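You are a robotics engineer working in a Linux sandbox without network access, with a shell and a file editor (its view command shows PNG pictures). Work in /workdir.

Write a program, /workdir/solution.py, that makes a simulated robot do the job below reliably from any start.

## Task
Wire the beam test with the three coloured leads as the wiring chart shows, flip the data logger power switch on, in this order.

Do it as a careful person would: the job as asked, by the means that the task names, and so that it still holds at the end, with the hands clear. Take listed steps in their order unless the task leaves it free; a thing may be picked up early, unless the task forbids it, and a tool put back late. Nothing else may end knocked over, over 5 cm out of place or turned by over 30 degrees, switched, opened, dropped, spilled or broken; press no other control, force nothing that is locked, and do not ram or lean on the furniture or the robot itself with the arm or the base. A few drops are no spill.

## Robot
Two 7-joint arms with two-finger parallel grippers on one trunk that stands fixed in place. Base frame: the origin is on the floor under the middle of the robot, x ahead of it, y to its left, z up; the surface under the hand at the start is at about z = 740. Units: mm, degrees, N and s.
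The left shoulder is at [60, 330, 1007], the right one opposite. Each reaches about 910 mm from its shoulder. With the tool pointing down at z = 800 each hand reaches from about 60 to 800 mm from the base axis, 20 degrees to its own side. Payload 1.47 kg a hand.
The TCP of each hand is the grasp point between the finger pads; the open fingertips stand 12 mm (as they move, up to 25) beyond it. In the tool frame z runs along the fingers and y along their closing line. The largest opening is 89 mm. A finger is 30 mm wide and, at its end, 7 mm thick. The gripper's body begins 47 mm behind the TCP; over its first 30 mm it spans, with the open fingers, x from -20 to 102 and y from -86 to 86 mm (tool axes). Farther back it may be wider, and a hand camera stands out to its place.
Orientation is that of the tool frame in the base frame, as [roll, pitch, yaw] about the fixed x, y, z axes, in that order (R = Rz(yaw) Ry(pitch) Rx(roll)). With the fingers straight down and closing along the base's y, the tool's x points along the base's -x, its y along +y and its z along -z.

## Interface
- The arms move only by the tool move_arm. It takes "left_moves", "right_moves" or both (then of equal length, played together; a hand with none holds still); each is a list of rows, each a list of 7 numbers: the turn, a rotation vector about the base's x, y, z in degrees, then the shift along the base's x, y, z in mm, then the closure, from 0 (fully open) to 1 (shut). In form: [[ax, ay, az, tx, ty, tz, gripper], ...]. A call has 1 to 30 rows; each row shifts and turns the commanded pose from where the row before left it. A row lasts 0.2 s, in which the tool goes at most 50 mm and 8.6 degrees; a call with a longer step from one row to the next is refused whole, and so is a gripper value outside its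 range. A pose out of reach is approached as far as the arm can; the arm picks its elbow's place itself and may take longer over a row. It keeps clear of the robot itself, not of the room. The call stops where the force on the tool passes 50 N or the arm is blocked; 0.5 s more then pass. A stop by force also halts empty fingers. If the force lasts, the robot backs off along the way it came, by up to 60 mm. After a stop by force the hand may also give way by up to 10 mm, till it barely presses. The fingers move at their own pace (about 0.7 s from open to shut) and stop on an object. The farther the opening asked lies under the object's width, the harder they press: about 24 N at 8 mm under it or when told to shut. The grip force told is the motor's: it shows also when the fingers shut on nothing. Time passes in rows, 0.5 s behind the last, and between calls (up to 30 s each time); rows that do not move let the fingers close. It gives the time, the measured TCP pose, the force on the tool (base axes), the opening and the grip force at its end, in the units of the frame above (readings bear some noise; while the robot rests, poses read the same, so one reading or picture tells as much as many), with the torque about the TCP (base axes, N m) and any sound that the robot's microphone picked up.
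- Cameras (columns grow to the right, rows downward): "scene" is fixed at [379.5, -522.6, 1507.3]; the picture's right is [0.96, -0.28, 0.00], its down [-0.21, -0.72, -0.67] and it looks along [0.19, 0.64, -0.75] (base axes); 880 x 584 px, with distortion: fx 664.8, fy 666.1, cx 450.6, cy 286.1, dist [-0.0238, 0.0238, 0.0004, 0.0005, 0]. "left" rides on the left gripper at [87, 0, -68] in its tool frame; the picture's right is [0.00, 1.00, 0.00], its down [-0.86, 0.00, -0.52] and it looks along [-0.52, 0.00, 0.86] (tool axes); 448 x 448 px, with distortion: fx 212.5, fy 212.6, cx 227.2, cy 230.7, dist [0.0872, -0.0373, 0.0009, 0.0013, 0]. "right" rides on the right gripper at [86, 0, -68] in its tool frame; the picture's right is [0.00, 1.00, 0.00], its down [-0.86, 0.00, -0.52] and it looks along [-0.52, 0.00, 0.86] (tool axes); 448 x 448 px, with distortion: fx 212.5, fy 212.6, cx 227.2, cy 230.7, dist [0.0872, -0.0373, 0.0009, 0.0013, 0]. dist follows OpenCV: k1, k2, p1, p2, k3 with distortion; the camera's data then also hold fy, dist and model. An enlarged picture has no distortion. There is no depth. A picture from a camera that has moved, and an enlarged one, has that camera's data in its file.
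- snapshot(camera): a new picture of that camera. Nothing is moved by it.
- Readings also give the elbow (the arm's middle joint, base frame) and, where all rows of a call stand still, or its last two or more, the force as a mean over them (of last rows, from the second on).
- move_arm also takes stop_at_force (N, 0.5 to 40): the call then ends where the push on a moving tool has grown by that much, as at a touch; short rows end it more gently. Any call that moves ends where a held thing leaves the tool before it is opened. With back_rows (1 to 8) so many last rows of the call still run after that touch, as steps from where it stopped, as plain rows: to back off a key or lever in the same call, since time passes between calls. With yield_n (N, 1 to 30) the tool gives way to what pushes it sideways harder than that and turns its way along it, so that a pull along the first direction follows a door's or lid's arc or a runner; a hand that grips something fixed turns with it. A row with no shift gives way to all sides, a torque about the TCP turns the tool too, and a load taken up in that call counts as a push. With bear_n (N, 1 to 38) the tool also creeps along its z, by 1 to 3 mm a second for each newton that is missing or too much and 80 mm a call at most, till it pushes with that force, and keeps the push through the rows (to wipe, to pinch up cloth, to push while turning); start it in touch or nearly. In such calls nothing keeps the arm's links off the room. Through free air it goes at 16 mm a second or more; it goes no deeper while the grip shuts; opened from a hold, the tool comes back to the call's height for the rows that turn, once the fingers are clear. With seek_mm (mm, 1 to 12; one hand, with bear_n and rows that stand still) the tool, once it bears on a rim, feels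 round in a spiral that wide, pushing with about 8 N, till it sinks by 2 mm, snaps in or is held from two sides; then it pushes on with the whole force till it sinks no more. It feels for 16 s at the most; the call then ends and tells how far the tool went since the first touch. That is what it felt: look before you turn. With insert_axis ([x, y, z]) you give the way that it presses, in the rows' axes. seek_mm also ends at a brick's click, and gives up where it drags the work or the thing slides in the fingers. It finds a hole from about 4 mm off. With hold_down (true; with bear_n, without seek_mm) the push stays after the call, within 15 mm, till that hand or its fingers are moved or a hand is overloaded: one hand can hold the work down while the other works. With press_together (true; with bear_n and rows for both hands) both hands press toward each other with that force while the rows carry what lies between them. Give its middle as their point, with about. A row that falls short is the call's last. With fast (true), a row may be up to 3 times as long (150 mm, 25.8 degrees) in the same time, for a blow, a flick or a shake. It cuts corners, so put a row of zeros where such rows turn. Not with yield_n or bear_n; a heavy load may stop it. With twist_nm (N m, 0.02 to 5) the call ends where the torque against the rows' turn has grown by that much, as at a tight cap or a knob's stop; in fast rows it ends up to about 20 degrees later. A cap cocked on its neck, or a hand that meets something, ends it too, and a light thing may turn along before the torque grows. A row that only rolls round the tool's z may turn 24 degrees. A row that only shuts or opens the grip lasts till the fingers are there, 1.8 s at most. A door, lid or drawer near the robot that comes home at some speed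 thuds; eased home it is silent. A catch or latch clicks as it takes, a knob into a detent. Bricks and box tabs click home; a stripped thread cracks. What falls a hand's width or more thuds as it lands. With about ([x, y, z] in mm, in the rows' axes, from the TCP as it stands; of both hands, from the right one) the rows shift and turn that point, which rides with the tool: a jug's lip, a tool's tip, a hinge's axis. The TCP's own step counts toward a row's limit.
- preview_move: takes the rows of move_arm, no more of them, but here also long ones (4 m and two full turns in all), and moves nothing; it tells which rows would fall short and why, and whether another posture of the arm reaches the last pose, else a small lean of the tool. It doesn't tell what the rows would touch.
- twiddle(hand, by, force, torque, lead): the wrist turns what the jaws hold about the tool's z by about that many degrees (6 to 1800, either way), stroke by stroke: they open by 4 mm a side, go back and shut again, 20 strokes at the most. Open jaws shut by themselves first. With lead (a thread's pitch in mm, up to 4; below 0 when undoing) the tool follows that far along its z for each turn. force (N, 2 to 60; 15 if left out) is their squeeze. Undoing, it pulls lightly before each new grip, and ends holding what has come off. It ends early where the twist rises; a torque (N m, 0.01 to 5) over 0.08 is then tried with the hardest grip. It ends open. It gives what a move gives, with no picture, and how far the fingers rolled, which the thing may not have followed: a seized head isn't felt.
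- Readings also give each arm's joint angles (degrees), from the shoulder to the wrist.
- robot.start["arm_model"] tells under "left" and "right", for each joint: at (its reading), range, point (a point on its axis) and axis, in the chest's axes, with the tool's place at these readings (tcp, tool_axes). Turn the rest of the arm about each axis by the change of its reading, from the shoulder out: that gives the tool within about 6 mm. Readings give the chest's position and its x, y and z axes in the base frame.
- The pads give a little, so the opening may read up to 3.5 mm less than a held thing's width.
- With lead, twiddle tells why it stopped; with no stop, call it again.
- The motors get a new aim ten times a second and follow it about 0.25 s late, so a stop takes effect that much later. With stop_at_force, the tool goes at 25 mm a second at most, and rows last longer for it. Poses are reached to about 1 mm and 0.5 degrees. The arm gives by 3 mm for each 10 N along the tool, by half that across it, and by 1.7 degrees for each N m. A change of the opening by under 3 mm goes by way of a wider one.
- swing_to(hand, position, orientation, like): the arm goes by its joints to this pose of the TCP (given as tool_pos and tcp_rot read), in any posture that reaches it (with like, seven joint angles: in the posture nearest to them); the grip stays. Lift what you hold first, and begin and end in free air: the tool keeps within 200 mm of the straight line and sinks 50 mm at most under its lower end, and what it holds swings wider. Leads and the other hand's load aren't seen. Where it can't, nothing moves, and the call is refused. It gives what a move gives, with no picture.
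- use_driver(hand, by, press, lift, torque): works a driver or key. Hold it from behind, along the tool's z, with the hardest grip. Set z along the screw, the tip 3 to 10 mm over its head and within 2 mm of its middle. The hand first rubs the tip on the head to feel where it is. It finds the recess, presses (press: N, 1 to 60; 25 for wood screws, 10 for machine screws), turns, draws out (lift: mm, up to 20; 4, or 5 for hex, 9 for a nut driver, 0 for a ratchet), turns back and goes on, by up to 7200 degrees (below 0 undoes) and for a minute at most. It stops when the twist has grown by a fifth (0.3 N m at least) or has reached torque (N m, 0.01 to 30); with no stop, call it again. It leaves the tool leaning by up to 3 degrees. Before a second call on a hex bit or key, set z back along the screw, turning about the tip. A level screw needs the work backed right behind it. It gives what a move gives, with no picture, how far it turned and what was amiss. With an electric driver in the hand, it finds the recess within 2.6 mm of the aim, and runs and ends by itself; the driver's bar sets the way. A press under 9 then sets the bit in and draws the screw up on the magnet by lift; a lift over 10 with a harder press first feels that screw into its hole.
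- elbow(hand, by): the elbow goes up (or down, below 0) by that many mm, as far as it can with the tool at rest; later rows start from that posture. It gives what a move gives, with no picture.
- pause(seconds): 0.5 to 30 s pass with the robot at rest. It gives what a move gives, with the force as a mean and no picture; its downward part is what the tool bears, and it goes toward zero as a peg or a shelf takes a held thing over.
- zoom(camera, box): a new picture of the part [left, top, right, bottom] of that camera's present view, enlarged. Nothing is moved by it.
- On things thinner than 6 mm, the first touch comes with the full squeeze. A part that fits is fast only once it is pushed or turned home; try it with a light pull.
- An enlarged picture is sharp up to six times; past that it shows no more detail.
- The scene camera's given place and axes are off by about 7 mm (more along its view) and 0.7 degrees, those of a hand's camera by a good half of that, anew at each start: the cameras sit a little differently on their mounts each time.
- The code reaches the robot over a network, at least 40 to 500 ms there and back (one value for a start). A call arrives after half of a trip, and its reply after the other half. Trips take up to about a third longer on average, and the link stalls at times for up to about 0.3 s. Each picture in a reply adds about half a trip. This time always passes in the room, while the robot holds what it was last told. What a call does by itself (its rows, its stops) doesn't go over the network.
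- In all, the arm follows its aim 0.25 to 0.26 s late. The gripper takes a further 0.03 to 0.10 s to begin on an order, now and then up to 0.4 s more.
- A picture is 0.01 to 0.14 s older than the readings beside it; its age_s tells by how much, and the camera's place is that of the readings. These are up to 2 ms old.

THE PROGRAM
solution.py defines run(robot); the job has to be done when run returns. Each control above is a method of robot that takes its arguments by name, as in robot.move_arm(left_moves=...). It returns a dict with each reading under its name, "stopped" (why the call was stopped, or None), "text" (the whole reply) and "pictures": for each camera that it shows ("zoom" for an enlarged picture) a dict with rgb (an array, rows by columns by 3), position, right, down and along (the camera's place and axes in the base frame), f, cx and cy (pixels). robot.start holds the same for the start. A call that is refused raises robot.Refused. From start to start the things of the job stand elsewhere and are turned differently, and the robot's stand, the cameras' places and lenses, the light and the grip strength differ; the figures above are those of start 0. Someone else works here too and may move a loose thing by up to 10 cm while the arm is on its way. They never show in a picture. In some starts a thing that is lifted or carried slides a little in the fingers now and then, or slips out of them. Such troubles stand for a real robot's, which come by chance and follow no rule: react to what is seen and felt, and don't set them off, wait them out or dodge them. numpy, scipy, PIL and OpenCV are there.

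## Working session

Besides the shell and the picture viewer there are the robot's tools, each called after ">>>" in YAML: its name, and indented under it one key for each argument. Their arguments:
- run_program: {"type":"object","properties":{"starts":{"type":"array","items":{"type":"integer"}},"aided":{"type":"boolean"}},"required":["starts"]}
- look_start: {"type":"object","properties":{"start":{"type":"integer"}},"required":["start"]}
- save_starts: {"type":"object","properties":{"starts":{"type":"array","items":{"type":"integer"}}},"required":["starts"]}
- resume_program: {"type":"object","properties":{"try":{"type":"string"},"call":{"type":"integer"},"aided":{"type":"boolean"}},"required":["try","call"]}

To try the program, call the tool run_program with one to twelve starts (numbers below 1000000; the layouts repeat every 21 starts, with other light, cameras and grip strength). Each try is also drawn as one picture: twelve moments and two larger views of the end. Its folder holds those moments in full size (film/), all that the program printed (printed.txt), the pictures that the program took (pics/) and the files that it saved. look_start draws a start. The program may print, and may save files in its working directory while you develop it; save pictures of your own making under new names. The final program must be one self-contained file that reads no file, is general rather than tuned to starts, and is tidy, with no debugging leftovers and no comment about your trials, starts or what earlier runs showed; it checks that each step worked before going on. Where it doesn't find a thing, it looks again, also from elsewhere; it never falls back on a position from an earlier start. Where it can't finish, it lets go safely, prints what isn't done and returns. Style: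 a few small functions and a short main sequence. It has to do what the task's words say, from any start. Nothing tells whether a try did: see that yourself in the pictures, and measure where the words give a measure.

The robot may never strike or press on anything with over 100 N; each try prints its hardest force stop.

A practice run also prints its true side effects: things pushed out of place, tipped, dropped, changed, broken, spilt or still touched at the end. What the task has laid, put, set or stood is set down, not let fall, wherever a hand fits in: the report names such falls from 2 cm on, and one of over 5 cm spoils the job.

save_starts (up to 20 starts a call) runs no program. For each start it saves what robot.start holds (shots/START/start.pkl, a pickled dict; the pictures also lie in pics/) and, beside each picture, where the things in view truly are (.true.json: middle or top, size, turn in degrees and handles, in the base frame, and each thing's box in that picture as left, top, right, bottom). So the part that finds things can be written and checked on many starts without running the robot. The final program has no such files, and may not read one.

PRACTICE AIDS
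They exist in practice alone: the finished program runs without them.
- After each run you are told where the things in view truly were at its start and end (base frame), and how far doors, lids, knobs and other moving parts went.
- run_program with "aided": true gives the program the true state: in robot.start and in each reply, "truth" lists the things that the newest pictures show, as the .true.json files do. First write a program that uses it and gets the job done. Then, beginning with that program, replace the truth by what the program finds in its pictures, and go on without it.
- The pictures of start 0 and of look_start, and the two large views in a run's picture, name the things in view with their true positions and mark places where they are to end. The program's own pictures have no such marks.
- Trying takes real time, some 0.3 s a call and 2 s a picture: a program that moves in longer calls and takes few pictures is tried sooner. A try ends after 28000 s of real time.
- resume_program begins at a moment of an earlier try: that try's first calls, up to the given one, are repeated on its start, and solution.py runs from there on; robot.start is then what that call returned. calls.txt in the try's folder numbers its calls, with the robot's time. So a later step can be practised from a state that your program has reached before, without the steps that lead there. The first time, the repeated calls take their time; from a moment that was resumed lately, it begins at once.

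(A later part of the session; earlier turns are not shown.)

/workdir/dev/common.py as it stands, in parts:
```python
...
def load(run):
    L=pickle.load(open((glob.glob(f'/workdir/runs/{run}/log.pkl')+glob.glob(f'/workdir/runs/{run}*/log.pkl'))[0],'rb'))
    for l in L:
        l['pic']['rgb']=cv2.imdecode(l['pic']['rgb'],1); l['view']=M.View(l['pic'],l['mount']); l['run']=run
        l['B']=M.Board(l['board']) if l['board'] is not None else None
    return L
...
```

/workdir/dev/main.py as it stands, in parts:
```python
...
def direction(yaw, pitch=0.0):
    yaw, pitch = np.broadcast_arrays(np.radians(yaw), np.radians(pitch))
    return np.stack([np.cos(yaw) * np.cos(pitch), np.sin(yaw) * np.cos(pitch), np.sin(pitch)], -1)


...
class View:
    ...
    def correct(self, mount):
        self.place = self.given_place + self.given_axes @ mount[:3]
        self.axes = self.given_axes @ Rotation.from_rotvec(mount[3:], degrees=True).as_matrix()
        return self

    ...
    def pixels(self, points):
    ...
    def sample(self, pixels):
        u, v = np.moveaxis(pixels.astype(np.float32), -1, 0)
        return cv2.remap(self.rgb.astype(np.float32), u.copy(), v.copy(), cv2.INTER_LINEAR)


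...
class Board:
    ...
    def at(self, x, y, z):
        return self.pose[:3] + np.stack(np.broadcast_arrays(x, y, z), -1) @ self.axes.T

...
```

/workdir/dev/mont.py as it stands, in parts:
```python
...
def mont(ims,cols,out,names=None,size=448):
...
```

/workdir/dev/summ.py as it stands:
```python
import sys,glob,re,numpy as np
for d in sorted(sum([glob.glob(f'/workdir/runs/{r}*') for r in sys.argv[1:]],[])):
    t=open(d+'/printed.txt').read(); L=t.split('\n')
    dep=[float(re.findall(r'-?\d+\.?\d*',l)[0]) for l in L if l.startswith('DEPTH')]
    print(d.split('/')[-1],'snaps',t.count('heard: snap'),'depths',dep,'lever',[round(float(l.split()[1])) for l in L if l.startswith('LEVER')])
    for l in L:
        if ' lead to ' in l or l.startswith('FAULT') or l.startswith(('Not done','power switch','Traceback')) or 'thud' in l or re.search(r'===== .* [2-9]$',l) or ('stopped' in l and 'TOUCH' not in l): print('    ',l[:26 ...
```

```bash
cd /workdir/dev && sed -n 303,470p main.py
```

```text
    return pose[:3] + Rotation.from_euler("ZY", [pose[3], -pose[4]], degrees=True).apply(local)


def plug_outline(view, board, pose):
    """The visible outline of each part of a plug: points in its frame and outward normals in the picture."""
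    hulls, outline = [], {}
    from_behind = (pose[:3] - view.place) @ direction(*pose[3:]) > 0
    for part, (sides, profile) in list(PLUG_PARTS.items())[::1 if from_behind else -1]:
        angles = (np.arange(sides) + 0.5) * 2 * np.pi / sides
        corners = np.array([(x, r * np.cos(a), r * np.sin(a)) for x, r in profile for a in angles])
        flat = view.pixels(plug_points(pose, corners)).astype(np.float32)
        hull = cv2.convexHull(flat, returnPoints=False)[:, 0]
        loop = np.r_[hull, hull[0]]
        edges = np.diff(flat[loop], axis=0)
        way = np.r_[0, np.cumsum(np.linalg.norm(edges, axis=1))]
        stops = np.arange(0, way[-1], 0.8 * view.lens[0, 0] / np.linalg.norm(pose[:3] - view.place))
        points = np.array([np.interp(stops, way, c) for c in corners[loop].T]).T
        normals = unit(edges[np.searchsorted(way, stops, "right") - 1] @ [[0, -1], [1, 0]])
        places = plug_points(pose, points)
        shown = np.array([all(cv2.pointPolygonTest(h, tuple(p), True) < -2 for h in hulls) for p in view.pixels(places)])
        if part == "pin":
            shown &= board.local(places)[:, 0] < 0
        outline[part] = points[shown], normals[shown]
        hulls.append(flat[hull])
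    return outline


def edge_evidence(view, colour, part, lines):
    """How much each spot on the lines across a part's outline looks like that outline."""
    slope = gaussian_filter1d(np.log(view.sample(lines) + 15), 2, axis=1, order=1)
    if part == "body":
        edge = -slope @ TINTS[colour]
    elif part == "collar":
        edge = slope[..., np.argmax(TINTS[colour])]
    else:
        edge = np.linalg.norm(slope - 0.7 * slope.mean(axis=2, keepdims=True), axis=2)
    edge = np.maximum(edge, 0)
    return edge / (edge + 0.04)


def fit_plug(view, board, colour, guess, spread):
    """The plug pose near the guess that best explains the picture's edges, and how well (0 to 1).

    The spread is the guess's uncertainty: along, across, up (mm), yaw and pitch (degrees).
    """
    random = np.random.default_rng(0)
    basis = np.diag(spread).astype(float)
    basis[:3, :3] = Rotation.from_euler("z", guess[3], degrees=True).apply(basis[:3, :3])
    tenth = 0.1 * view.lens[0, 0] / np.linalg.norm(guess[:3] - view.place)
    offsets = np.arange(-150, 151)
    change = np.zeros(5)
    for scatter, blurs in ((1.0, (10, 8, 6, 4)), (0.4, (5, 4, 3, 2)), (0.2, (2, 1, 1, 1, 1))):
        pose = guess + change @ basis
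        evidence, rates = [], []
        for part, (points, normals) in plug_outline(view, board, pose).items():
            if len(points):
                flat = view.pixels(plug_points(pose, points))
                lines = flat[:, None] + tenth * offsets[:, None] * normals[:, None]
                evidence.append(edge_evidence(view, colour, part, lines))
                moved = np.array([view.pixels(plug_points(pose + 0.01 * b, points)) for b in basis])
                rates.append(((moved - flat) * normals).sum(axis=2) / (0.01 * tenth))
        evidence, rates = np.vstack(evidence), np.hstack(rates)
        trials = scatter * random.normal(size=(4000, 5))
        for blur in blurs:
            spots = np.clip(np.rint(trials @ rates).astype(int) - offsets[0], 0, len(offsets) - 1)
            match = gaussian_filter1d(evidence, blur, axis=1)[np.arange(len(evidence)), spots].mean(axis=1)
            order = np.argsort(0.002 * ((change + trials) ** 2).sum(axis=1) - match)
            best, quality = trials[order[:60]], match[order[0]]
            trials = np.vstack([best, best.repeat(25, axis=0)
                                + random.multivariate_normal(np.zeros(5), 0.5 * np.cov(best.T), 1500)])
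        change += best[0]
    return guess + change @ basis, quality


def gap_to_socket(view, board, plug):
    """How far the shoulder of a plug in a socket stands off the socket's bright ring."""
    gaps, angles = np.arange(-4, 32, 0.25), np.radians(range(0, 181, 10))
    middles = view.level(plug[:3], board.pose[2]) + (SHOULDER + gaps)[:, None, None] * board.inward
    arc = np.outer(np.cos(angles), board.leftward) + np.outer(np.sin(angles), UP)
    edge = view.shades(middles + (RING_RADIUS - 0.7) * arc) - view.shades(middles + (RING_RADIUS + 0.7) * arc)
    return gaps[np.argmax(np.clip(edge[..., 1], -0.1, 0.3).mean(axis=1))]


def facing(tint, dark, middle):
    """The yaw of the plug at a spot of the top view: its black collar and its lead are behind it."""
    yaws = np.arange(-180, 180, 5)

    def mean(layer, along, across):
        along, across = (grid.ravel()[:, None, None] for grid in np.meshgrid(along, across))
        spots = middle + (along * direction(yaws) + across * direction(yaws + 90))[..., :2]
        return map_coordinates(layer, spots.T, order=1).mean(axis=1)

    body = mean(tint, range(-14, 15, 2), range(-6, 7, 2)) - mean(tint, range(-12, 13, 2), (-14, -11, 11, 14))
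    collar = mean(dark, range(-24, -16), range(-3, 4)) - mean(dark, range(-40, -30), range(-2, 3))
    lead = mean(tint, range(-38, -28), range(-5, 6)) - mean(tint, range(28, 38), range(-5, 6))
    return yaws[np.argmax(2 * body + 1.5 * collar + lead)]


def standing_out(layer, least, most):
    """What rises above its surroundings in a top view and is between so many mm wide."""
    narrow, wide = (cv2.morphologyEx(layer, cv2.MORPH_OPEN, cv2.getStructuringElement(cv2.MORPH_ELLIPSE, (size, size)))
                    for size in (least, most))
    return narrow - wide


def lying_plugs(view, board, colour):
    """Rough poses of what may be plugs of one colour lying before the panel."""
    x, y = np.mgrid[-320:0, -450:450]
    top = view.shades(board.at(x, y, LYING))
    tint = top @ TINTS[colour]
    deck = (abs(x + 110) < 75) & (abs(y - board.local(view.place)[1]) < 120)
    tint = np.maximum(tint, np.median(tint[deck]))
    bodies, leads, dark = standing_out(tint, 11, 25), standing_out(tint, 1, 25), standing_out(-top.max(axis=2), 1, 25)
    score = cv2.GaussianBlur(bodies, (0, 0), 6)
    score *= (score == cv2.dilate(score, np.ones((25, 25)))) & (x < -20)
    peaks = np.argwhere(score > max(0.08, 0.4 * score.max()))
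    return [np.r_[board.at(x[i, j], y[i, j], LYING), board.yaw + facing(leads / score[i, j], dark, (i, j)), 0]
            for i, j in sorted(peaks, key=lambda peak: -score[tuple(peak)])[:4]]


def find_board(hands):
    for x, y, z, tilt in ((500, 150, 900, 40), (450, 120, 950, 35), (520, 280, 900, 40)):
        for hand in hands:
            hand.go((np.array([x, y * hand.outward, z]), tool_axes(-10 * hand.outward, tilt)))
            board = recognise_board(hand.look())
            hand.park()
            if board:
                return board
    raise Trouble("the board's sockets were not found")


def calibrate(hand, board):
    """Find how the hand's camera sits on its mount from several views of the sockets. Tells whether they agree."""
    sightings = []
    for x, y, z, yaw, tilt, roll in CALIBRATION_POSES:
        side = hand.outward
        hand.go((board.at(x, y * side, z), tool_axes(board.yaw + yaw * side, tilt, roll * side)))
        view = hand.look()
        sightings.append((view, *sight_sockets(view, board)))
        track_board(hand, board, view)
    hand.park()
    pose, mount, error = adjust(board, sightings, np.zeros(6), np.array([20, 20, 20, 3, 4, 4, 6, 0.4, 0.4, 0.4]))
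    if error > 0.4 or sum(len(which) for _, which, _ in sightings) < 10:
        return False
    board.set(pose)
    hand.mount = mount
    return True


def track_board(hand, board, view):
    """Follow the loose board by the free sockets in the view. Gives their names."""
    which, pixels = sight_sockets(view, board)
    if len(which):
        board.set(adjust(board, [(view, which, pixels)], hand.mount, np.r_[50, 50, 0.1, 0.5, np.zeros(6)])[0])
    return [list(SOCKETS)[index] for index in which]


def chart_rings(grey, radius):
    """Middles and strengths of the thin bright rings of about this radius in a picture."""
    def moved(angle, factor):
        shift = factor * radius * np.array([np.cos(angle), 0.9 * np.sin(angle)])
        return cv2.warpAffine(grey, np.c_[np.eye(2), -shift], grey.shape[::-1])

    ridges = [moved(a, 1) - (moved(a, 0.55) + moved(a, 1.45)) / 2 for a in np.radians(range(-30, 211, 30))]
    strength = (np.min(ridges, axis=0) + np.mean(ridges, axis=0)) / 2
    peaks = np.argwhere((strength == cv2.dilate(strength, np.ones((15, 15)))) & (strength > 2))
    peaks = peaks[np.argsort(-strength[tuple(peaks.T)])[:14]]
    return peaks[:, ::-1].astype(float), strength[tuple(peaks.T)]
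```

```bash
cd /workdir/dev && python summ.py 015_start8017 | cut -c1-200 | uniq -c | head -70; grep -n "did not shut" ../runs/015_start8017/printed.txt | head -3
```

```text
      1 015_start8017 snaps 5 depths [12.7, 31.4, 12.6, 30.7, 13.0, 31.1, 11.8, 29.9, 13.6, 19.7, 29.5] lever []
      1      FAULT slip pick 10 13
      1      red lead to IN: the plug slipped out of the fingers
      1      FAULT slip pick 10 11
      1      red lead to IN: the plug slipped out of the fingers
      1      ===== red IN 2
      1      ===== red IN 3
      1      FAULT board pick [-42.42  18.23   0.  ]
      1      FAULT plug [ -8.45 -40.51   0.  ]
      1      blue lead to OUT: the plug is no longer where it lay
      1      FAULT skew -1.5723052234041957 -0.03522398696372697
      1      FAULT slip start_pin 6 9
      1      blue lead to OUT: the plug slipped out of the fingers
      1      ===== blue OUT 2
      1      blue lead to OUT: the fingers did not shut on the plug
      1      ===== blue OUT 3
      1      blue lead to OUT: the fingers did not shut on the plug
      1      ===== blue OUT 4
      1      FAULT slip pick 6 19
      1      blue lead to OUT: the plug slipped out of the fingers
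      1      ===== blue OUT 5
      1      blue lead to OUT: the fingers did not shut on the plug
      2      blue lead to CH 2: the fingers did not shut on the plug
      1      ===== blue CH 2 2
      1      blue lead to CH 2: the fingers did not shut on the plug
      1      ===== blue CH 2 3
      1      blue lead to CH 2: the fingers did not shut on the plug
      1      ===== blue CH 2 4
      1      FAULT board inspect [-1.13 38.8   0.  ]
      1      FAULT skew -0.6019383626448969 5.3278991329608285
      1      blue lead to CH 2: the plug sits badly in the fingers
      1      ===== blue CH 2 5
      1      FAULT board inspect [-75.56 -32.79   0.  ]
      1      FAULT board pick [-20.45  95.99   0.  ]
      1      FAULT board inspect [-99.57  -8.56   0.  ]
      1      FAULT plug [-7.48 23.75  0.  ]
      1      yellow lead to CH 1: the plug is no longer where it lay
      1      FAULT board pick [ -7.36 -83.36   0.  ]
      1      FAULT plug [-15.09  28.05   0.  ]
      1      yellow lead to CH 1: the plug is no longer where it lay
      1      ===== yellow CH 1 2
      1      FAULT skew -4.168465165838177 -1.311829468854949
      1      FAULT short
      1      ===== yellow CH 1 3
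      1      ===== yellow CH 1 4
      2      yellow lead to FORCE: no free yellow plug was found within reach
      1      ===== yellow FORCE 2
      1      yellow lead to FORCE: no free yellow plug was found within reach
      1      ===== yellow FORCE 3
      1      yellow lead to FORCE: no free yellow plug was found within reach
      1      ===== yellow FORCE 4
      1      yellow lead to FORCE: no free yellow plug was found within reach
      1      ===== yellow FORCE 5
      1      yellow lead to FORCE: no free yellow plug was found within reach
      2      red lead to TIP: no free red plug was found within reach
      1      ===== red TIP 2
      1      FAULT board pick [-25.    19.75   0.  ]
      1      red lead to TIP: no free red plug was found within reach
      1      ===== red TIP 3
      1      red lead to TIP: no free red plug was found within reach
      1      ===== red TIP 4
      1      red lead to TIP: no free red plug was found within reach
      1      ===== red TIP 5
      1      red lead to TIP: no free red plug was found within reach
      2      red lead to IN: the left hand cannot reach its aim
      1      ===== red IN 2
      1      red lead to IN: the left hand cannot reach its aim
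      1      ===== red IN 3
      1      red lead to IN: the left hand cannot reach its aim
      1      ===== red IN 4
271:blue lead to OUT: the fingers did not shut on the plug
287:blue lead to OUT: the fingers did not shut on the plug
346:blue lead to OUT: the fingers did not shut on the plug
```

```bash
cd /workdir/dev && sed -n '244,290p;325,365p' ../runs/015_start8017/printed.txt | cut -c1-260
```

```text
174 zoom zoom<start_pin<connect r(696 195 794 0 0) r(696 81 794 0 0) b(613 9 797 -1 2) b(606 -210 760 -34 0) y(555 261 760 90 0) y(555 -231 760 -90 0) B(640 15 813 0 -90)
FIT blue [-96.8  -5.6   2.5] [602.8   9.3 797.3  -0.    1.7] [0.59 0.59]
175 279.5 L _fplay<go<aim [637.1, 8.2, 814.1] 0 F [1.2, -0.5, -0.2] w 14.7 q [-11, 65, 67, 81, -68, 69, -118]
176 280.8 L _fplay<feel<start_pin [645.8, 9.0, 816.6] 0 F [-0.5, -0.2, 0.8] w 14.7 q [-10, 65, 67, 78, -68, 70, -119]
FAULT slip start_pin 6 9
177 282.6 L _fplay<feel<start_pin [656.7, 9.1, 814.8] 0 F [0.6, -0.4, 0.0] w 14.7 q [-9, 66, 66, 75, -67, 70, -121]
178 283.9 L _fplay<grip<_fplay [656.6, 9.2, 814.8] 0 F [0.8, -0.1, -0.3] w 24.6 q [-9, 66, 66, 75, -67, 70, -121]
179 285.0 L _fplay<grip<_fplay [656.7, 9.2, 814.8] 0 F [0.0, 0.4, -0.4] w 24.6 q [-9, 66, 66, 75, -67, 70, -121]
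180 286.4 L _fplay<feel<start_pin [655.9, 9.7, 845.0] 0 F [-0.5, -0.1, -1.0] w 24.6 q [-9, 64, 67, 75, -65, 73, -122]
181 288.0 L _fplay<grip<_fplay [655.7, 9.4, 845.0] 0 F [-0.5, 0.4, -0.2] w 0.0 q [-9, 64, 67, 75, -65, 73, -122]
182 288.9 L _fplay<feel<start_pin [655.7, 9.4, 845.0] 0 F [0.2, -0.3, -0.1] w 0.0 q [-9, 64, 67, 75, -65, 73, -122]
blue lead to OUT: the plug slipped out of the fingers
183 290.3 L _fplay<grip<let_go [655.7, 9.4, 845.0] 0 F [-0.4, 0.5, -0.3] w 30.7 q [-9, 64, 67, 75, -65, 73, -122]
184 294.4 L _fplay<go<park [466.6, 298.2, 962.0] 0 F [-0.5, 0.2, -0.9] w 30.7 q [-93, 58, 116, 134, -57, 77, -132]
185 295.3 L spread_elbow<let_go<connect [470.3, 300.0, 980.4] 0 F [-0.6, -0.4, -0.6] w 30.7 q [-92, 57, 118, 132, -56, 80, -133]
186 296.4 R _fplay<grip<let_go [470.2, -300.2, 980.1] 0 F [0.2, -0.6, 0.7] w 30.9 q [-92, 58, 118, 132, -56, 80, -132]
187 297.3 R spread_elbow<let_go<connect [470.2, -300.2, 980.1] 0 F [0.0, -0.6, -0.3] w 30.9 q [-92, 58, 118, 132, -56, 80, -132]
===== blue OUT 2
188 300.7 L _fplay<go<inspect [636.2, 7.4, 875.2] 0 F [-0.3, -1.3, 0.3] w 30.7 q [-12, 59, 69, 81, -64, 72, -119]
189 snapshot look<inspect<new r(696 195 794 0 0) r(696 81 794 0 0) b(673 9 786 -3 15) b(606 -209 760 -45 0) y(555 261 760 90 0) y(555 -231 760 -90 0) B(640 15 813 0 -90)
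ADJUST [699.4   15.21 794.72  -0.13  -0.66   0.27  -6.75  -0.01  -0.18   0.11] [3] rms 0.02
190 zoom zoom<inspect<new r(696 195 794 0 0) r(696 81 794 0 0) b(673 9 786 -3 15) b(606 -209 760 -45 0) y(555 261 760 90 0) y(555 -231 760 -90 0) B(640 15 813 0 -90)
FIT blue [-36.3  -6.6  -0.9] [663.1   8.7 793.9   0.9  -9. ] [0.14 0.26 0.33 0.37]
GAP 21.5
191 303.1 L _fplay<go<regrip [655.6, 9.3, 840.8] 1 F [0.2, -0.3, 0.6] w 24.8 q [-9, 63, 65, 76, -65, 70, -120]
192 306.6 L _fplay<feel<regrip [655.7, 9.1, 814.0] 1 F [0.8, 0.2, 0.6] w 24.8 q [-9, 65, 65, 77, -68, 69, -118]
193 308.0 L _fplay<grip<grip_plug [655.5, 8.8, 814.3] 1 F [0.2, 0.0, 0.4] w 0.0 q [-9, 65, 65, 77, -68, 69, -118]
blue lead to OUT: the fingers did not shut on the plug
194 309.5 L _fplay<grip<let_go [655.5, 8.8, 814.2] 1 F [0.0, 0.0, 0.5] w 30.8 q [-9, 65, 65, 77, -68, 69, -118]
195 313.8 L _fplay<go<park [465.3, 300.6, 961.3] 0 F [-1.0, -0.5, 0.2] w 30.8 q [-94, 58, 116, 135, -57, 76, -132]
196 314.6 L spread_elbow<let_go<connect [470.7, 300.2, 979.7] 0 F [0.4, -0.1, -0.5] w 30.8 q [-93, 58, 118, 132, -56, 79, -133]
197 315.8 R _fplay<grip<let_go [470.2, -300.2, 980.1] 0 F [0.0, 0.6, 0.6] w 30.9 q [-92, 58, 118, 132, -56, 80, -132]
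198 316.6 R spread_elbow<let_go<connect [470.2, -300.3, 980.1] 0 F [0.0, -0.2, -0.3] w 30.9 q [-91, 60, 118, 132, -57, 81, -132]
===== blue OUT 3
199 320.1 L _fplay<go<inspect [634.0, 8.4, 875.1] 0 F [1.9, -0.2, -0.1] w 30.8 q [-12, 59, 69, 81, -64, 73, -119]
200 snapshot look<inspect<new r(696 195 794 0 0) r(696 81 794 0 0) b(674 8 785 -3 18) b(606 -209 760 -45 0) y(555 261 760 90 0) y(555 -231 760 -90 0) B(640 15 813 0 -90)
ADJUST [699.43  14.38 794.72  -0.22  -0.66   0.27  -6.75  -0.01  -0.18   0.11] [3] rms 0.02
201 zoom zoom<inspect<new r(696 195 794 0 0) r(696 81 794 0 0) b(674 8 785 -3 18) b(606 -209 760 -45 0) y(555 261 760 90 0) y(555 -231 760 -90 0) B(640 15 813 0 -90)
FIT blue [-36.9  -6.5  -0.7] [662.5   8.1 794.1   0.9  -5.5] [0.13 0.26 0.35 0.36]
GAP 22.25
202 322.5 L _fplay<go<regrip [654.5, 8.6, 841.0] 1 F [-0.7, 0.3, 0.3] w 25.0 q [-10, 63, 66, 77, -66, 70, -119]
203 325.9 L _fplay<feel<regrip [655.2, 8.9, 814.6] 1 F [0.8, 0.0, -0.1] w 25.0 q [-9, 64, 64, 78, -67, 68, -118]
204 327.6 L _fplay<grip<grip_plug [655.2, 8.9, 814.8] 1 F [-0.6, -0.2, 0.1] w 0.0 q [-9, 64, 64, 78, -67, 68, -118]
blue lead to OUT: the fingers did not shut on the plug
205 329.0 L _fplay<grip<let_go [655.3, 8.9, 814.8] 1 F [-0.9, -0.4, -0.2] w 30.9 q [-9, 64, 64, 78, -67, 68, -118]
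206 333.3 L _fplay<go<park [465.5, 299.2, 960.2] 0 F [-0.5, -0.7, 0.2] w 30.9 q [-94, 57, 116, 135, -56, 76, -133]
207 334.3 L spread_elbow<let_go<connect [470.0, 299.9, 980.0] 0 F [0.1, 0.6, 0.7] w 30.9 q [-93, 57, 118, 132, -55, 79, -133]
231 365.6 L _fplay<grip<_fplay [591.2, -151.3, 817.5] -36 F [-0.3, 0.0, 0.5] w 24.9 q [10, 71, 65, 64, -66, 69, -148]
232 366.7 L _fplay<grip<_fplay [591.1, -151.3, 817.5] -36 F [-0.3, -0.6, 0.4] w 24.9 q [10, 71, 65, 64, -66, 69, -148]
233 367.9 L _fplay<go<pick [591.4, -151.9, 848.0] -36 F [-0.1, 0.9, 0.3] w 24.9 q [10, 69, 68, 62, -66, 73, -149]
234 369.2 L _fplay<grip<_fplay [591.4, -151.8, 847.8] -36 F [0.3, -0.5, 0.7] w 0.0 q [10, 69, 68, 62, -66, 73, -149]
235 370.0 L _fplay<go<pick [591.4, -151.9, 847.8] -36 F [-0.4, 0.4, -0.3] w 0.0 q [10, 69, 68, 62, -66, 73, -149]
blue lead to OUT: the plug slipped out of the fingers
236 371.5 L _fplay<grip<let_go [591.4, -151.8, 847.8] -36 F [0.3, -0.2, 0.4] w 30.7 q [10, 69, 68, 62, -66, 73, -149]
237 376.3 L _fplay<go<park [467.1, 298.8, 961.7] 0 F [-0.9, 0.9, -0.5] w 30.7 q [-94, 57, 116, 135, -57, 76, -132]
238 377.2 L spread_elbow<let_go<connect [470.6, 300.2, 980.2] 0 F [-0.4, -0.4, 0.5] w 30.7 q [-93, 58, 118, 132, -56, 79, -133]
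239 378.3 R _fplay<grip<let_go [470.2, -300.2, 980.0] 0 F [0.8, -0.4, 0.0] w 30.9 q [-91, 59, 118, 132, -57, 81, -132]
240 379.2 R spread_elbow<let_go<connect [470.2, -300.3, 980.1] 0 F [0.1, -0.3, -0.5] w 30.9 q [-91, 60, 118, 132, -58, 82, -131]
===== blue OUT 5
241 382.6 L _fplay<go<inspect [634.9, 8.7, 873.8] 0 F [0.1, -0.8, -0.4] w 30.7 q [-12, 58, 69, 81, -63, 72, -119]
242 snapshot look<inspect<new r(696 195 794 0 0) r(696 81 794 0 0) b(673 8 785 -3 17) b(571 -200 760 -72 0) y(555 261 760 90 0) y(555 -231 760 -88 0) B(640 15 813 0 -90)
ADJUST [700.    14.7  794.7   -0.24  -0.66   0.27  -6.75  -0.01  -0.18   0.11] [3] rms 0.05
243 zoom zoom<inspect<new r(696 195 794 0 0) r(696 81 794 0 0) b(673 8 785 -3 17) b(571 -200 760 -72 0) y(555 261 760 90 0) y(555 -231 760 -88 0) B(640 15 813 0 -90)
FIT blue [-38.1  -6.6  -0.6] [661.9   8.3 794.1   1.   -8.6] [0.15 0.23 0.35 0.37]
GAP 23.0
244 385.0 L _fplay<go<regrip [655.4, 8.8, 841.2] 1 F [0.5, 0.9, -1.3] w 24.6 q [-9, 62, 65, 77, -65, 70, -119]
245 388.5 L _fplay<feel<regrip [654.0, 7.6, 815.7] 1 F [-1.0, -0.2, -0.7] w 24.6 q [-9, 65, 65, 78, -68, 68, -118]
246 390.1 L _fplay<grip<grip_plug [654.0, 7.6, 815.9] 1 F [-0.9, -0.4, -0.4] w 0.6 q [-9, 65, 65, 78, -68, 68, -118]
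blue lead to OUT: the fingers did not shut on the plug
247 391.6 L _fplay<grip<let_go [654.0, 7.6, 815.9] 1 F [-0.7, 0.4, 0.7] w 30.8 q [-9, 65, 65, 78, -68, 68, -118]
248 395.8 L _fplay<go<park [465.5, 300.1, 960.8] 0 F [0.1, 0.8, -0.4] w 30.8 q [-94, 57, 116, 135, -56, 76, -133]
249 396.7 L spread_elbow<let_go<connect [470.0, 299.7, 980.3] 0 F [0.2, -0.6, 1.1] w 30.8 q [-93, 57, 118, 132, -55, 79, -133]
250 397.8 R _fplay<grip<let_go [470.0, -299.8, 979.9] 0 F [-0.7, 0.6, -0.2] w 30.9 q [-91, 60, 118, 132, -58, 82, -131]
251 398.7 R spread_elbow<let_go<connect [470.0, -299.8, 979.9] 0 F [0.4, 0.7, 0.2] w 30.9 q [-91, 60, 118, 132, -58, 82, -131]
===== blue CH 2 0
252 401.5 R _fplay<go<inspect [634.7, -139.8, 876.1] 0 F [-0.2, 0.0, -0.6] w 30.9 q [-37, 59, 80, 98, -68, 72, -124]
253 snapshot look<inspect<new r(696 195 794 0 0) r(696 81 794 0 0) b(673 8 785 -3 17) b(571 -200 760 -72 0) y(555 261 760 90 0) y(555 -231 760 -88 0) B(640 15 813 0 -90)
ADJUST [700.6   14.02 794.7   -0.24   1.27   1.76   1.09  -0.34   0.31  -0.45] [1] rms 0.00
254 403.6 R _fplay<go<survey [544.1, -140.2, 924.4] 0 F [0.7, -0.2, 0.4] w 88.5 q [-57, 49, 96, 123, -72, 64, -110]
255 snapshot look<survey<find_plug r(696 195 794 0 0) r(696 81 794 0 0) b(673 8 785 -3 17) b(571 -200 760 -72 0) y(555 261 760 90 0) y(555 -231 760 -88 0) B(640 15 813 0 -90)
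ADJUST [700.82  14.15 794.69  -0.09   1.27   1.76   1.09  -0.34   0.31  -0.45] [3] rms 0.05
256 zoom zoom<find_plug<find_plug r(696 195 794 0 0) r(696 81 794 0 0) b(673 8 785 -3 17) b(571 -200 760 -72 0) y(555 261 760 90 0) y(555 -231 760 -88 0) B(640 15 813 0 -90)
FIT blue [-130.8 -206.6  -36.2] [ 569.7 -192.2  758.5  -71.3   -1. ] [0.64 0.64 0.5  0.5  0.58 0.63 0.43 0.49]
258 408.5 R _fplay<go<pick [567.2, -186.1, 834.6] -71 F [-0.3, 0.0, -0.4] w 31.1 q [-40, 48, 72, 109, -60, 70, -52]
259 zoom zoom<pick<new r(696 195 794 0 0) r(696 81 794 0 0) b(673 8 785 -3 17) b(571 -200 760 -72 0) y(555 261 760 90 0) y(555 -231 760 -88 0) B(640 15 813 0 -90)
FIT blue [-132.6 -205.3  -34.5] [ 567.9 -190.9  760.2  -71.8   -1.2] [0.65 0.65]
260 410.5 R _fplay<go<pick [564.7, -182.5, 798.8] -72 F [0.5, 0.1, 0.0] w 31.1 q [-37, 50, 68, 110, -64, 67, -49]
261 412.7 R _fplay<feel<pick [565.8, -183.8, 788.6] -72 F [-0.2, 0.5, -0.5] w 31.1 q [-36, 50, 66, 110, -64, 66, -48] stopped in row 8 (right hand): TOUCH
```

```bash
cd /workdir/dev && cat mont.py; python summ.py 015_start5007 015_start7013 | cut -c1-160 | uniq -c | head -80
```

```text
import sys,cv2,numpy as np,os
def mont(ims,cols,out,names=None,size=448):
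    t=[]
    for i,im in enumerate(ims):
        h,w=im.shape[:2]; s=size/max(h,w)
        c=np.zeros((size,size,3),np.uint8); r=cv2.resize(im,(int(w*s),int(h*s)),interpolation=cv2.INTER_AREA if s<1 else cv2.INTER_CUBIC); c[:r.shape[0],:r.shape[1]]=r
        if names: cv2.putText(c,str(names[i]),(4,14),0,0.45,(0,255,0),1)
        t.append(c)
    while len(t)%cols: t.append(np.zeros_like(t[0]))
    cv2.imwrite(out,np.vstack([np.hstack(t[i:i+cols]) for i in range(0,len(t),cols)]))
if __name__=='__main__':
    fs=sys.argv[3:]
    mont([cv2.imread(f)[::-1,::-1] if cv2.imread(f).shape[1]<=448 else cv2.imread(f) for f in fs],int(sys.argv[1]),'/tmp/m.png',[os.path.basename(f) for f in fs],int(sys.argv[2]))
      1 015_start5007 snaps 6 depths [12.9, 31.4, 13.2, 29.6, 13.2, 30.5, 28.7, 3.1, 4.5, 12.8, 19.4, 31.3, 31.1, 32.7, 12.0, 30.8, 12.5, 30.8, 27.5] lever []
      1      FAULT slip pick 5 12
      1      red lead to TIP: the plug slipped out of the fingers
      1      FAULT slip pick 3 13
      1      red lead to TIP: the plug slipped out of the fingers
      1      ===== red TIP 2
      1      FAULT skew 7.010192174961251 -5.366199610393904
      1      ===== red TIP 3
      1      FAULT slip pick 13 13
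      1      blue lead to OUT: the plug slipped out of the fingers
      1      FAULT board pick [-32.05  -8.08   0.  ]
      1      FAULT skew 15.93557369626479 7.313094796093633
      1      ===== blue OUT 2
      1      ===== blue OUT 3
      1      FAULT skew 12.491900337487152 -3.411949934320429
      1      FAULT slip pick 12 13
      1      blue lead to CH 2: the plug slipped out of the fingers
      1      FAULT skew 12.338679909457568 2.7230082471026638
      1      268 400.6 R _fplay<go<aim [630.0, -181.9, 823.4] -8 F [0.2, -0.6, -1.0] w 0.0 q [-42, 49, 67, 112, -78, 50, -106] stopped in row 7 (right hand): the held t
      1      blue lead to CH 2: the plug slipped out of the fingers
      1      ===== blue CH 2 2
      1      FAULT plug [-19.16 -10.92   0.  ]
      1      FAULT short
      1      ===== blue CH 2 3
      1      ===== blue CH 2 4
      1      ===== blue CH 2 5
      1      FAULT slip start_pin 1 3
      1      yellow lead to FORCE: the plug slipped out of the fingers
      1      FAULT board inspect [-12.32 -58.88   0.  ]
      1      FAULT plug [-26.95 -34.9    0.  ]
      1      yellow lead to FORCE: the plug is no longer where it lay
      1      ===== yellow FORCE 2
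      1      FAULT board inspect [ -0.33 -56.06   0.  ]
      1      ===== yellow FORCE 3
      1      FAULT skew 11.100096376517762 -2.0579610320998043
      1      FAULT slip pick 2 17
      1      yellow lead to CH 1: the plug slipped out of the fingers
      1      FAULT slip pick 2 17
      1      yellow lead to CH 1: the plug slipped out of the fingers
      1      ===== yellow CH 1 2
      1      FAULT skew 4.812684657524905 -3.049042740440326
      1      ===== yellow CH 1 3
      1      FAULT board inspect [-25.69  29.13   0.  ]
      1      FAULT board lever_angle [-79.58 -52.19   0.  ]
      2      power switch: the switch's lever was not found
      1      FAULT board lever_angle [-42.96 -20.79   0.  ]
      3      power switch: the switch's lever was not found
      1      FAULT board lever_angle [  1.43 -31.26   0.  ]
      1      power switch: the switch's lever was not found
      1      Not done: the power switch, since the lever is not at ON.
      1 015_start7013 snaps 6 depths [11.7, 30.8, 13.2, 17.6, 30.9, 16.9, 17.1, 12.2, 30.7, 13.6, 32.8, 11.4, 30.6, 11.9, 33.7, 29.5, 0.4, 22.2, 22.6, 27.1] lever [-24,
      1      FAULT board pick [-71.63 -49.88   0.  ]
      1      FAULT plug [-1.19 56.42  0.  ]
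      1      red lead to TIP: the plug is no longer where it lay
      1      FAULT board inspect [-71.75 -36.56   0.  ]
      1      FAULT short
      1      ===== red TIP 2
      1      ===== red TIP 3
      1      FAULT short
      1      ===== red TIP 4
      1      FAULT short
      1      ===== red TIP 5
      1      FAULT slip aim 3 3
      1      red lead to TIP: the plug slipped out of the fingers
      1      FAULT slip start_pin 5 9
      1      blue lead to OUT: the plug slipped out of the fingers
      1      FAULT skew -2.7288305115964544 -1.1839356140098687
      1      ===== blue OUT 2
      1      FAULT skew 1.2124821547422968 0.03450638119158356
      1      FAULT slip pick 3 17
      1      yellow lead to CH 1: the plug slipped out of the fingers
      1      FAULT plug [-17.2   19.48   0.  ]
      1      FAULT slip pick 12 17
      1      yellow lead to CH 1: the plug slipped out of the fingers
      1      ===== yellow CH 1 2
      1      FAULT slip aim 6 6
      1      yellow lead to CH 1: the plug slipped out of the fingers
      1      ===== yellow CH 1 3
      1      FAULT skew 7.897878397584709 7.083804842366643
      1      FAULT slip aim 3 7
```

```bash
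cd /workdir/dev && grep -n -B14 -A3 "^268 " ../runs/015_start5007/printed.txt | cut -c1-300; echo; sed -n '366,400p' ../runs/015_start8017/printed.txt | cut -c1-200 | grep -v "let_go\|ADJUST"; grep -l "the held t" ../runs/*/printed.txt
```

```text
360-259 390.7 R _fplay<go<start_pin [593.8, -181.0, 817.6] -2 F [-0.8, 0.6, -1.1] w 14.3 q [-45, 52, 72, 113, -67, 57, -120]
361-260 snapshot look<start_pin<connect r(705 151 794 -2 0) r(701 37 794 -2 0) b(699 -35 794 -2 1) b(608 -181 787 2 -11) y(566 222 760 88 0) y(550 -270 760 -92 0) B(643 -27 813 -2 -90)
362-ADJUST [702.3  -28.84 794.44  -1.8   -2.25   0.86   0.05  -0.39   0.07  -0.26] [1] rms 0.00
363-261 zoom zoom<start_pin<connect r(705 151 794 -2 0) r(701 37 794 -2 0) b(699 -35 794 -2 1) b(608 -181 787 2 -11) y(566 222 760 88 0) y(550 -270 760 -92 0) B(643 -27 813 -2 -90)
364-FIT blue [ -98.1 -156.8   -2.8] [ 599.4 -182.4  791.6   -5.1    2.7] [0.46 0.45]
365-262 392.9 R _fplay<go<aim [635.3, -181.6, 820.4] 1 F [0.3, -0.1, 0.1] w 14.3 q [-39, 57, 70, 101, -65, 63, -129]
366-263 394.1 R _fplay<feel<start_pin [646.2, -181.1, 821.3] 1 F [-0.8, -0.7, 0.7] w 14.3 q [-38, 58, 70, 98, -65, 63, -130]
367-264 396.1 R _fplay<feel<start_pin [653.1, -180.9, 819.5] 1 F [-0.7, -0.2, -0.5] w 14.3 q [-36, 59, 69, 96, -64, 64, -131] stopped in row 7 (right hand): TOUCH
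368-DEPTH [   4.5 -154.5   -1.1]
369-265 398.3 R _fplay<go<start_pin [594.8, -181.6, 817.7] -1 F [-0.1, -0.5, 0.1] w 14.3 q [-44, 52, 72, 112, -67, 57, -121]
370-266 snapshot look<start_pin<connect r(705 152 794 -2 0) r(701 37 794 -2 0) b(699 -34 794 -2 0) b(608 -182 787 3 -11) y(566 222 760 88 0) y(550 -270 760 -92 0) B(643 -27 813 -2 -90)
371-ADJUST [702.73 -29.23 794.44  -1.8   -2.25   0.86   0.05  -0.39   0.07  -0.26] [1] rms 0.00
372-267 zoom zoom<start_pin<connect r(705 152 794 -2 0) r(701 37 794 -2 0) b(699 -34 794 -2 0) b(609 -182 787 3 -11) y(566 222 760 88 0) y(550 -270 760 -92 0) B(643 -27 813 -2 -90)
373-FIT blue [ -98.1 -154.9   -6.5] [ 599.9 -180.9  788.     4.7  -11.3] [0.45 0.49]
374:268 400.6 R _fplay<go<aim [630.0, -181.9, 823.4] -8 F [0.2, -0.6, -1.0] w 0.0 q [-42, 49, 67, 112, -78, 50, -106] stopped in row 7 (right hand): the held thing left the tool
375-blue lead to CH 2: the plug slipped out of the fingers
376-269 401.9 R _fplay<grip<let_go [630.0, -181.9, 823.5] -8 F [0.2, 0.2, -0.8] w 30.9 q [-42, 49, 67, 112, -78, 50, -106]
377-270 405.1 R _fplay<go<park [466.1, -300.2, 961.2] 0 F [-0.1, -0.3, -1.1] w 30.9 q [-97, 52, 117, 135, -53, 72, -135]

TOUCH [-133.4 -201.8  -27.3]
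262 414.1 R _fplay<shift<pick [565.9, -184.0, 789.4] -72 F [-0.4, -0.6, -0.2] w 31.1 q [-36, 50, 67, 110, -64, 66, -48]
263 415.8 R _fplay<grip<grip_plug [566.2, -182.9, 791.9] -72 F [-0.7, 0.8, 5.1] w 0.0 q [-37, 50, 67, 110, -64, 66, -48]
blue lead to CH 2: the fingers did not shut on the plug
265 421.4 R _fplay<go<park [465.4, -299.9, 959.6] 0 F [0.0, -0.5, 0.8] w 30.8 q [-91, 62, 116, 134, -60, 81, -130]
===== blue CH 2 1
269 427.1 R _fplay<go<inspect [637.3, -141.7, 876.7] 0 F [0.0, -0.1, -0.4] w 30.8 q [-37, 60, 80, 97, -70, 73, -124]
270 snapshot look<inspect<new r(696 195 794 0 0) r(696 81 794 0 0) b(673 8 785 -3 17) b(574 -200 760 -69 0) y(555 261 760 90 0) y(554 -232 760 -89 0) B(640 15 813 0 -90)
271 429.2 R _fplay<go<survey [542.1, -139.1, 923.5] 0 F [-0.3, -0.1, 0.2] w 88.9 q [-57, 50, 96, 124, -73, 66, -110]
272 snapshot look<survey<find_plug r(696 195 794 0 0) r(696 81 794 0 0) b(673 8 785 -3 17) b(574 -200 760 -69 0) y(555 261 760 90 0) y(554 -232 760 -89 0) B(640 15 813 0 -90)
273 zoom zoom<find_plug<find_plug r(696 195 794 0 0) r(696 81 794 0 0) b(673 8 785 -3 17) b(574 -200 760 -69 0) y(555 261 760 90 0) y(554 -232 760 -89 0) B(640 15 813 0 -90)
FIT blue [-129.3 -205.7  -34.9] [ 571.  -191.4  759.8  -68.7   -1.4] [0.63 0.63 0.5  0.5  0.57 0.62 0.42 0.48]
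275 434.1 R _fplay<go<pick [569.9, -185.0, 835.4] -68 F [0.2, 0.2, 0.0] w 31.0 q [-40, 50, 74, 109, -62, 72, -54]
276 zoom zoom<pick<new r(696 195 794 0 0) r(696 81 794 0 0) b(673 8 785 -3 17) b(574 -200 760 -69 0) y(555 261 760 90 0) y(554 -232 760 -89 0) B(640 15 813 0 -90)
FIT blue [-130.1 -205.2  -34.8] [ 570.2 -190.9  759.8  -69.4   -0.9] [0.64 0.65]
277 436.2 R _fplay<go<pick [566.6, -183.3, 799.3] -70 F [0.2, -0.1, 0.5] w 31.0 q [-38, 52, 70, 110, -65, 68, -51]
278 438.6 R _fplay<feel<pick [567.6, -183.0, 788.4] -70 F [-0.4, 0.7, 0.3] w 31.0 q [-38, 53, 68, 110, -66, 67, -50] stopped in row 9 (right hand): TOUCH
TOUCH [-131.4 -200.6  -27.5]
279 440.0 R _fplay<shift<pick [567.2, -182.9, 789.8] -70 F [-0.3, -0.7, 0.7] w 31.0 q [-38, 52, 68, 110, -66, 67, -50]
280 441.6 R _fplay<grip<grip_plug [567.5, -182.0, 791.8] -70 F [-1.2, 0.1, 3.5] w 0.0 q [-38, 52, 69, 110, -66, 67, -50]
blue lead to CH 2: the fingers did not shut on the plug
282 446.7 R _fplay<go<park [465.8, -299.7, 961.3] 0 F [-0.2, -0.2, 0.0] w 30.6 q [-90, 63, 116, 134, -61, 82, -129]
===== blue CH 2 2
286 452.5 R _fplay<go<inspect [637.6, -139.2, 875.2] 0 F [1.0, 1.0, 0.2] w 30.6 q [-37, 61, 81, 96, -70, 73, -123]
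287 snapshot look<inspect<new r(696 195 794 0 0) r(696 81 794 0 0) b(673 8 785 -3 17) b(575 -200 760 -64 0) y(555 261 760 90 0) y(553 -232 760 -88 0) B(640 15 813 0 -90)
../runs/015_start5007/printed.txt
```

```bash
cd /workdir/dev && cat > t11.py <<'E'
from common import *
L={l['n']:l for l in load('015_start8017')}
ns=[189,190,253,255,256,259]
mont([L[n]['view'].rgb[::-1,::-1,::-1] for n in ns],3,'/tmp/m.png',ns)
E
python t11.py
```

```text
(no output)
```

View /tmp/m.png

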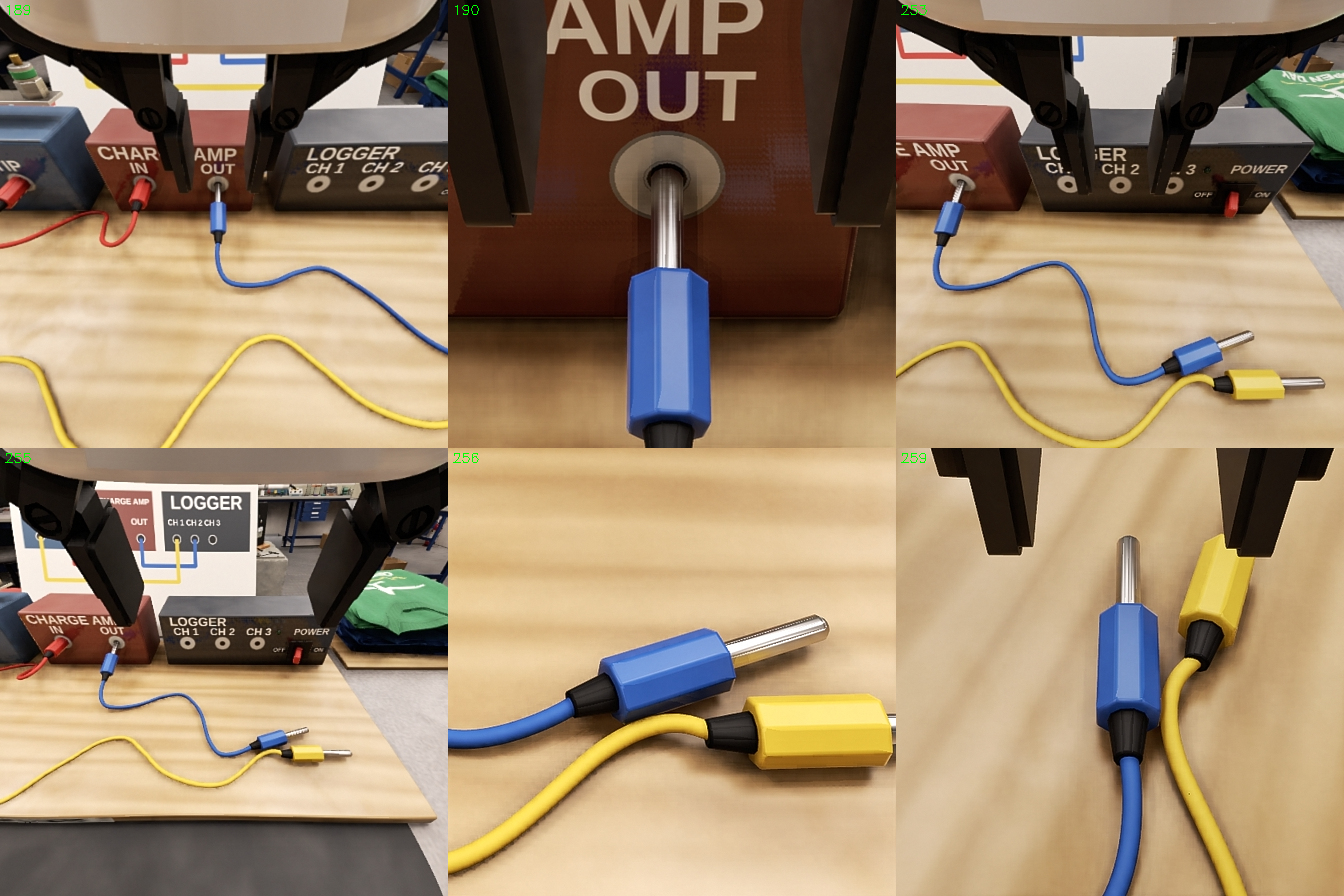

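```bash
cd /workdir/dev && cat > t12.py <<'E'
from common import *
import warnings; warnings.simplefilter('ignore')
def panel(view, board, half=330):
    z, y = np.mgrid[-36:42:2, -half:half:2]
    px = view.pixels(board.at(0, y, z))
    grey = np.log(view.sample(px)[..., 1] + 15)
    d = cv2.GaussianBlur(grey, (0, 0), 1) - cv2.GaussianBlur(grey, (0, 0), 4)
    return np.tanh(d / 0.2) * cv2.erode(((px > 0) & (px < len(view.rgb)-1)).all(axis=2).astype(np.uint8),np.ones((9,9)))
def search(view, board, face):
    best = (-1, None)
    for turn in range(-20, 21, 4):
        for ahead in range(-120, 121, 6):
            b = M.Board(np.r_[board.at(ahead, 0, 0), board.yaw + turn])
            s = cv2.matchTemplate(panel(view, b, 450), face, cv2.TM_CCORR)[0]
            if s.max() > best[0]: best = s.max(), np.r_[b.at(0, 2 * s.argmax() - 120, 0), b.yaw]
    return best
def like(view,b,face):
    p=panel(view,b); return (p*face).sum()/((face**2*(p!=0)).sum()+1e-6), (p*face).sum()
if __name__=='__main__':
  rng=np.random.default_rng(0)
  for run in sys.argv[1:]:
    L=load(run); cal=[l for l in L if 'calibrate' in l['tag']]
    rest=[l for l in L if l['n']>cal[-1]['n'] and l['tag'].startswith('look')]
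    B=rest[0]['B']; mounts={l['side']:l['mount'] for l in rest}
    ps=np.array([panel(l['view'].correct(mounts[l['side']]),B) for l in cal])
    face=np.ma.median(np.ma.masked_equal(ps,0),axis=0).filled(0).astype(np.float32)
    cv2.imwrite('/tmp/m.png',cv2.resize(np.vstack([face]+list(ps[::2]))[::-1,::-1]*127+128,None,fx=2,fy=2))
    for l in rest:
        t=time.time()
        d=M.direction(rng.uniform(0,360))*rng.uniform(15,100); W=M.Board(l['B'].pose+np.r_[d,rng.uniform(-12,12)])
        s,p=search(l['view'],W,face)
        al=max(like(l['view'],M.Board(l['B'].pose+[0,y,0,0]),face)[0] for y in (-100,-80,-72,-50,50,72,80,100))
        print(l['n'],l['tag'][5:20],'like %.2f %d'%like(l['view'],l['B'],face),'wrong %.2f alias %.2f'%(like(l['view'],W,face)[0],al),'found %.2f'%like(l['view'],M.Board(p),face)[0],p-l['B'].pose,'%.1f'%(time.time()-t))
E
python t12.py 013_start10
```

```text
35 survey<work_ord like 0.86 2264 wrong -0.11 alias 0.18 found 0.72 [ 4.1 -0.4  0.   1. ] 1.2
38 survey<work_ord like 0.79 2270 wrong 0.02 alias 0.28 found 0.61 [-5.2 -1.   0.   1.9] 1.3
41 plug_in_socket< like 0.72 1400 wrong -0.02 alias 0.19 found 0.60 [ 4.8 -2.6  0.   1. ] 1.3
43 survey<find_plu like 0.85 2750 wrong -0.01 alias 0.22 found 0.83 [1.  0.5 0.  0.1] 1.3
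53 start_pin<conne like 0.57 1010 wrong 0.11 alias 0.17 found 0.55 [-1.2 -1.1  0.   1.5] 1.3
68 plug_in_socket< like 0.74 1455 wrong -0.04 alias 0.22 found 0.62 [-0.8 -1.8  0.   1. ] 1.3
71 plug_in_socket< like 0.66 1218 wrong -0.18 alias 0.23 found 0.64 [ 2.6 -1.   0.   0.7] 1.4
73 survey<find_plu like 0.83 1976 wrong 0.03 alias 0.21 found 0.72 [-3.   1.3  0.  -0.5] 1.4
83 start_pin<conne like 0.45 760 wrong 0.02 alias 0.13 found 0.46 [-0.5 -0.   0.  -0.1] 1.4
98 plug_in_socket< like 0.59 1069 wrong -0.01 alias 0.21 found 0.52 [ 0.9 -1.5  0.  -0.4] 1.4
101 plug_in_socket< like 0.70 1576 wrong -0.11 alias 0.24 found 0.64 [ 0.2  0.8  0.  -0.8] 1.3
103 survey<find_plu like 0.72 2474 wrong -0.11 alias 0.25 found 0.66 [ 1.8  0.4  0.  -0.6] 1.3
113 start_pin<conne like 0.49 993 wrong -0.03 alias 0.22 found 0.44 [ 3.5 -0.4  0.  -1.6] 1.2
128 plug_in_socket< like 0.67 1486 wrong -0.03 alias 0.23 found 0.60 [ 1.9 -1.5  0.  -0.3] 1.2
132 plug_in_socket< like 0.63 1442 wrong 0.02 alias 0.22 found 0.50 [-0.9 -2.   0.   1.4] 1.2
134 survey<find_plu like 0.76 2176 wrong 0.04 alias 0.22 found 0.69 [ 2.9  0.9  0.  -1. ] 1.3
144 start_pin<conne like 0.63 1350 wrong 0.03 alias 0.21 found 0.61 [ 2.   0.5  0.  -1.1] 1.3
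159 plug_in_socket< like 0.57 1295 wrong -0.13 alias 0.18 found 0.50 [-3.5 -2.5  0.   1.4] 1.4
163 plug_in_socket< like 0.36 485 wrong -0.27 alias 0.18 found 0.30 [21.4  7.1  0.  -1.2] 1.3
165 survey<find_plu like 0.66 1402 wrong -0.02 alias 0.12 found 0.58 [ 3.3 -0.   0.   1.2] 1.4
175 start_pin<conne like 0.27 335 wrong -0.01 alias 0.17 found 0.22 [ 54.7 119.1   0.  -25.8] 1.3
190 plug_in_socket< like 0.31 421 wrong 0.10 alias 0.16 found 0.23 [ 84.1 103.1   0.    0.1] 1.3
194 plug_in_socket< like 0.67 1521 wrong 0.09 alias 0.23 found 0.59 [ 0.9 -2.   0.   0.8] 1.3
196 survey<find_plu like 0.71 2171 wrong 0.02 alias 0.18 found 0.53 [ 5.8  1.6  0.  -1.7] 1.3
206 start_pin<conne like 0.58 1154 wrong -0.07 alias 0.18 found 0.58 [ 0.6 -0.7  0.  -0. ] 1.4
221 plug_in_socket< like 0.66 1484 wrong -0.08 alias 0.21 found 0.54 [ 4.2 -1.6  0.  -0.1] 1.5
225 plug_in_socket< like 0.30 407 wrong -0.03 alias 0.16 found 0.18 [ 94.2 108.1   0.    2.2] 1.3
228 plug_in_socket< like 0.52 940 wrong -0.01 alias 0.20 found 0.47 [-0.5  2.3  0.  -1.1] 1.4
231 plug_in_socket< like 0.59 1180 wrong -0.07 alias 0.14 found 0.48 [ 0.1 -0.5  0.   1.1] 1.3
234 plug_in_socket< like 0.59 1308 wrong 0.02 alias 0.20 found 0.44 [-1.7 -0.6  0.   1.5] 1.2
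238 plug_in_socket< like 0.64 1429 wrong -0.04 alias 0.23 found 0.65 [-1.  -2.8  0.   0.4] 1.4
241 plug_in_socket< like 0.59 1362 wrong -0.03 alias 0.17 found 0.47 [ 1.  -1.1  0.  -1. ] 1.3
244 lever_angle<swi like 0.59 1065 wrong -0.10 alias 0.33 found 0.50 [-5.3 -2.3  0.   1.4] 1.4
251 lever_angle<swi like 0.64 1162 wrong 0.16 alias 0.36 found 0.55 [ 8.6 -0.2  0.  -2.4] 1.4[ WARN:0@0.698] global loadsave.cpp:1063 imwrite_ Unsupported depth image for selected encoder is fallbacked to CV_8U.
```

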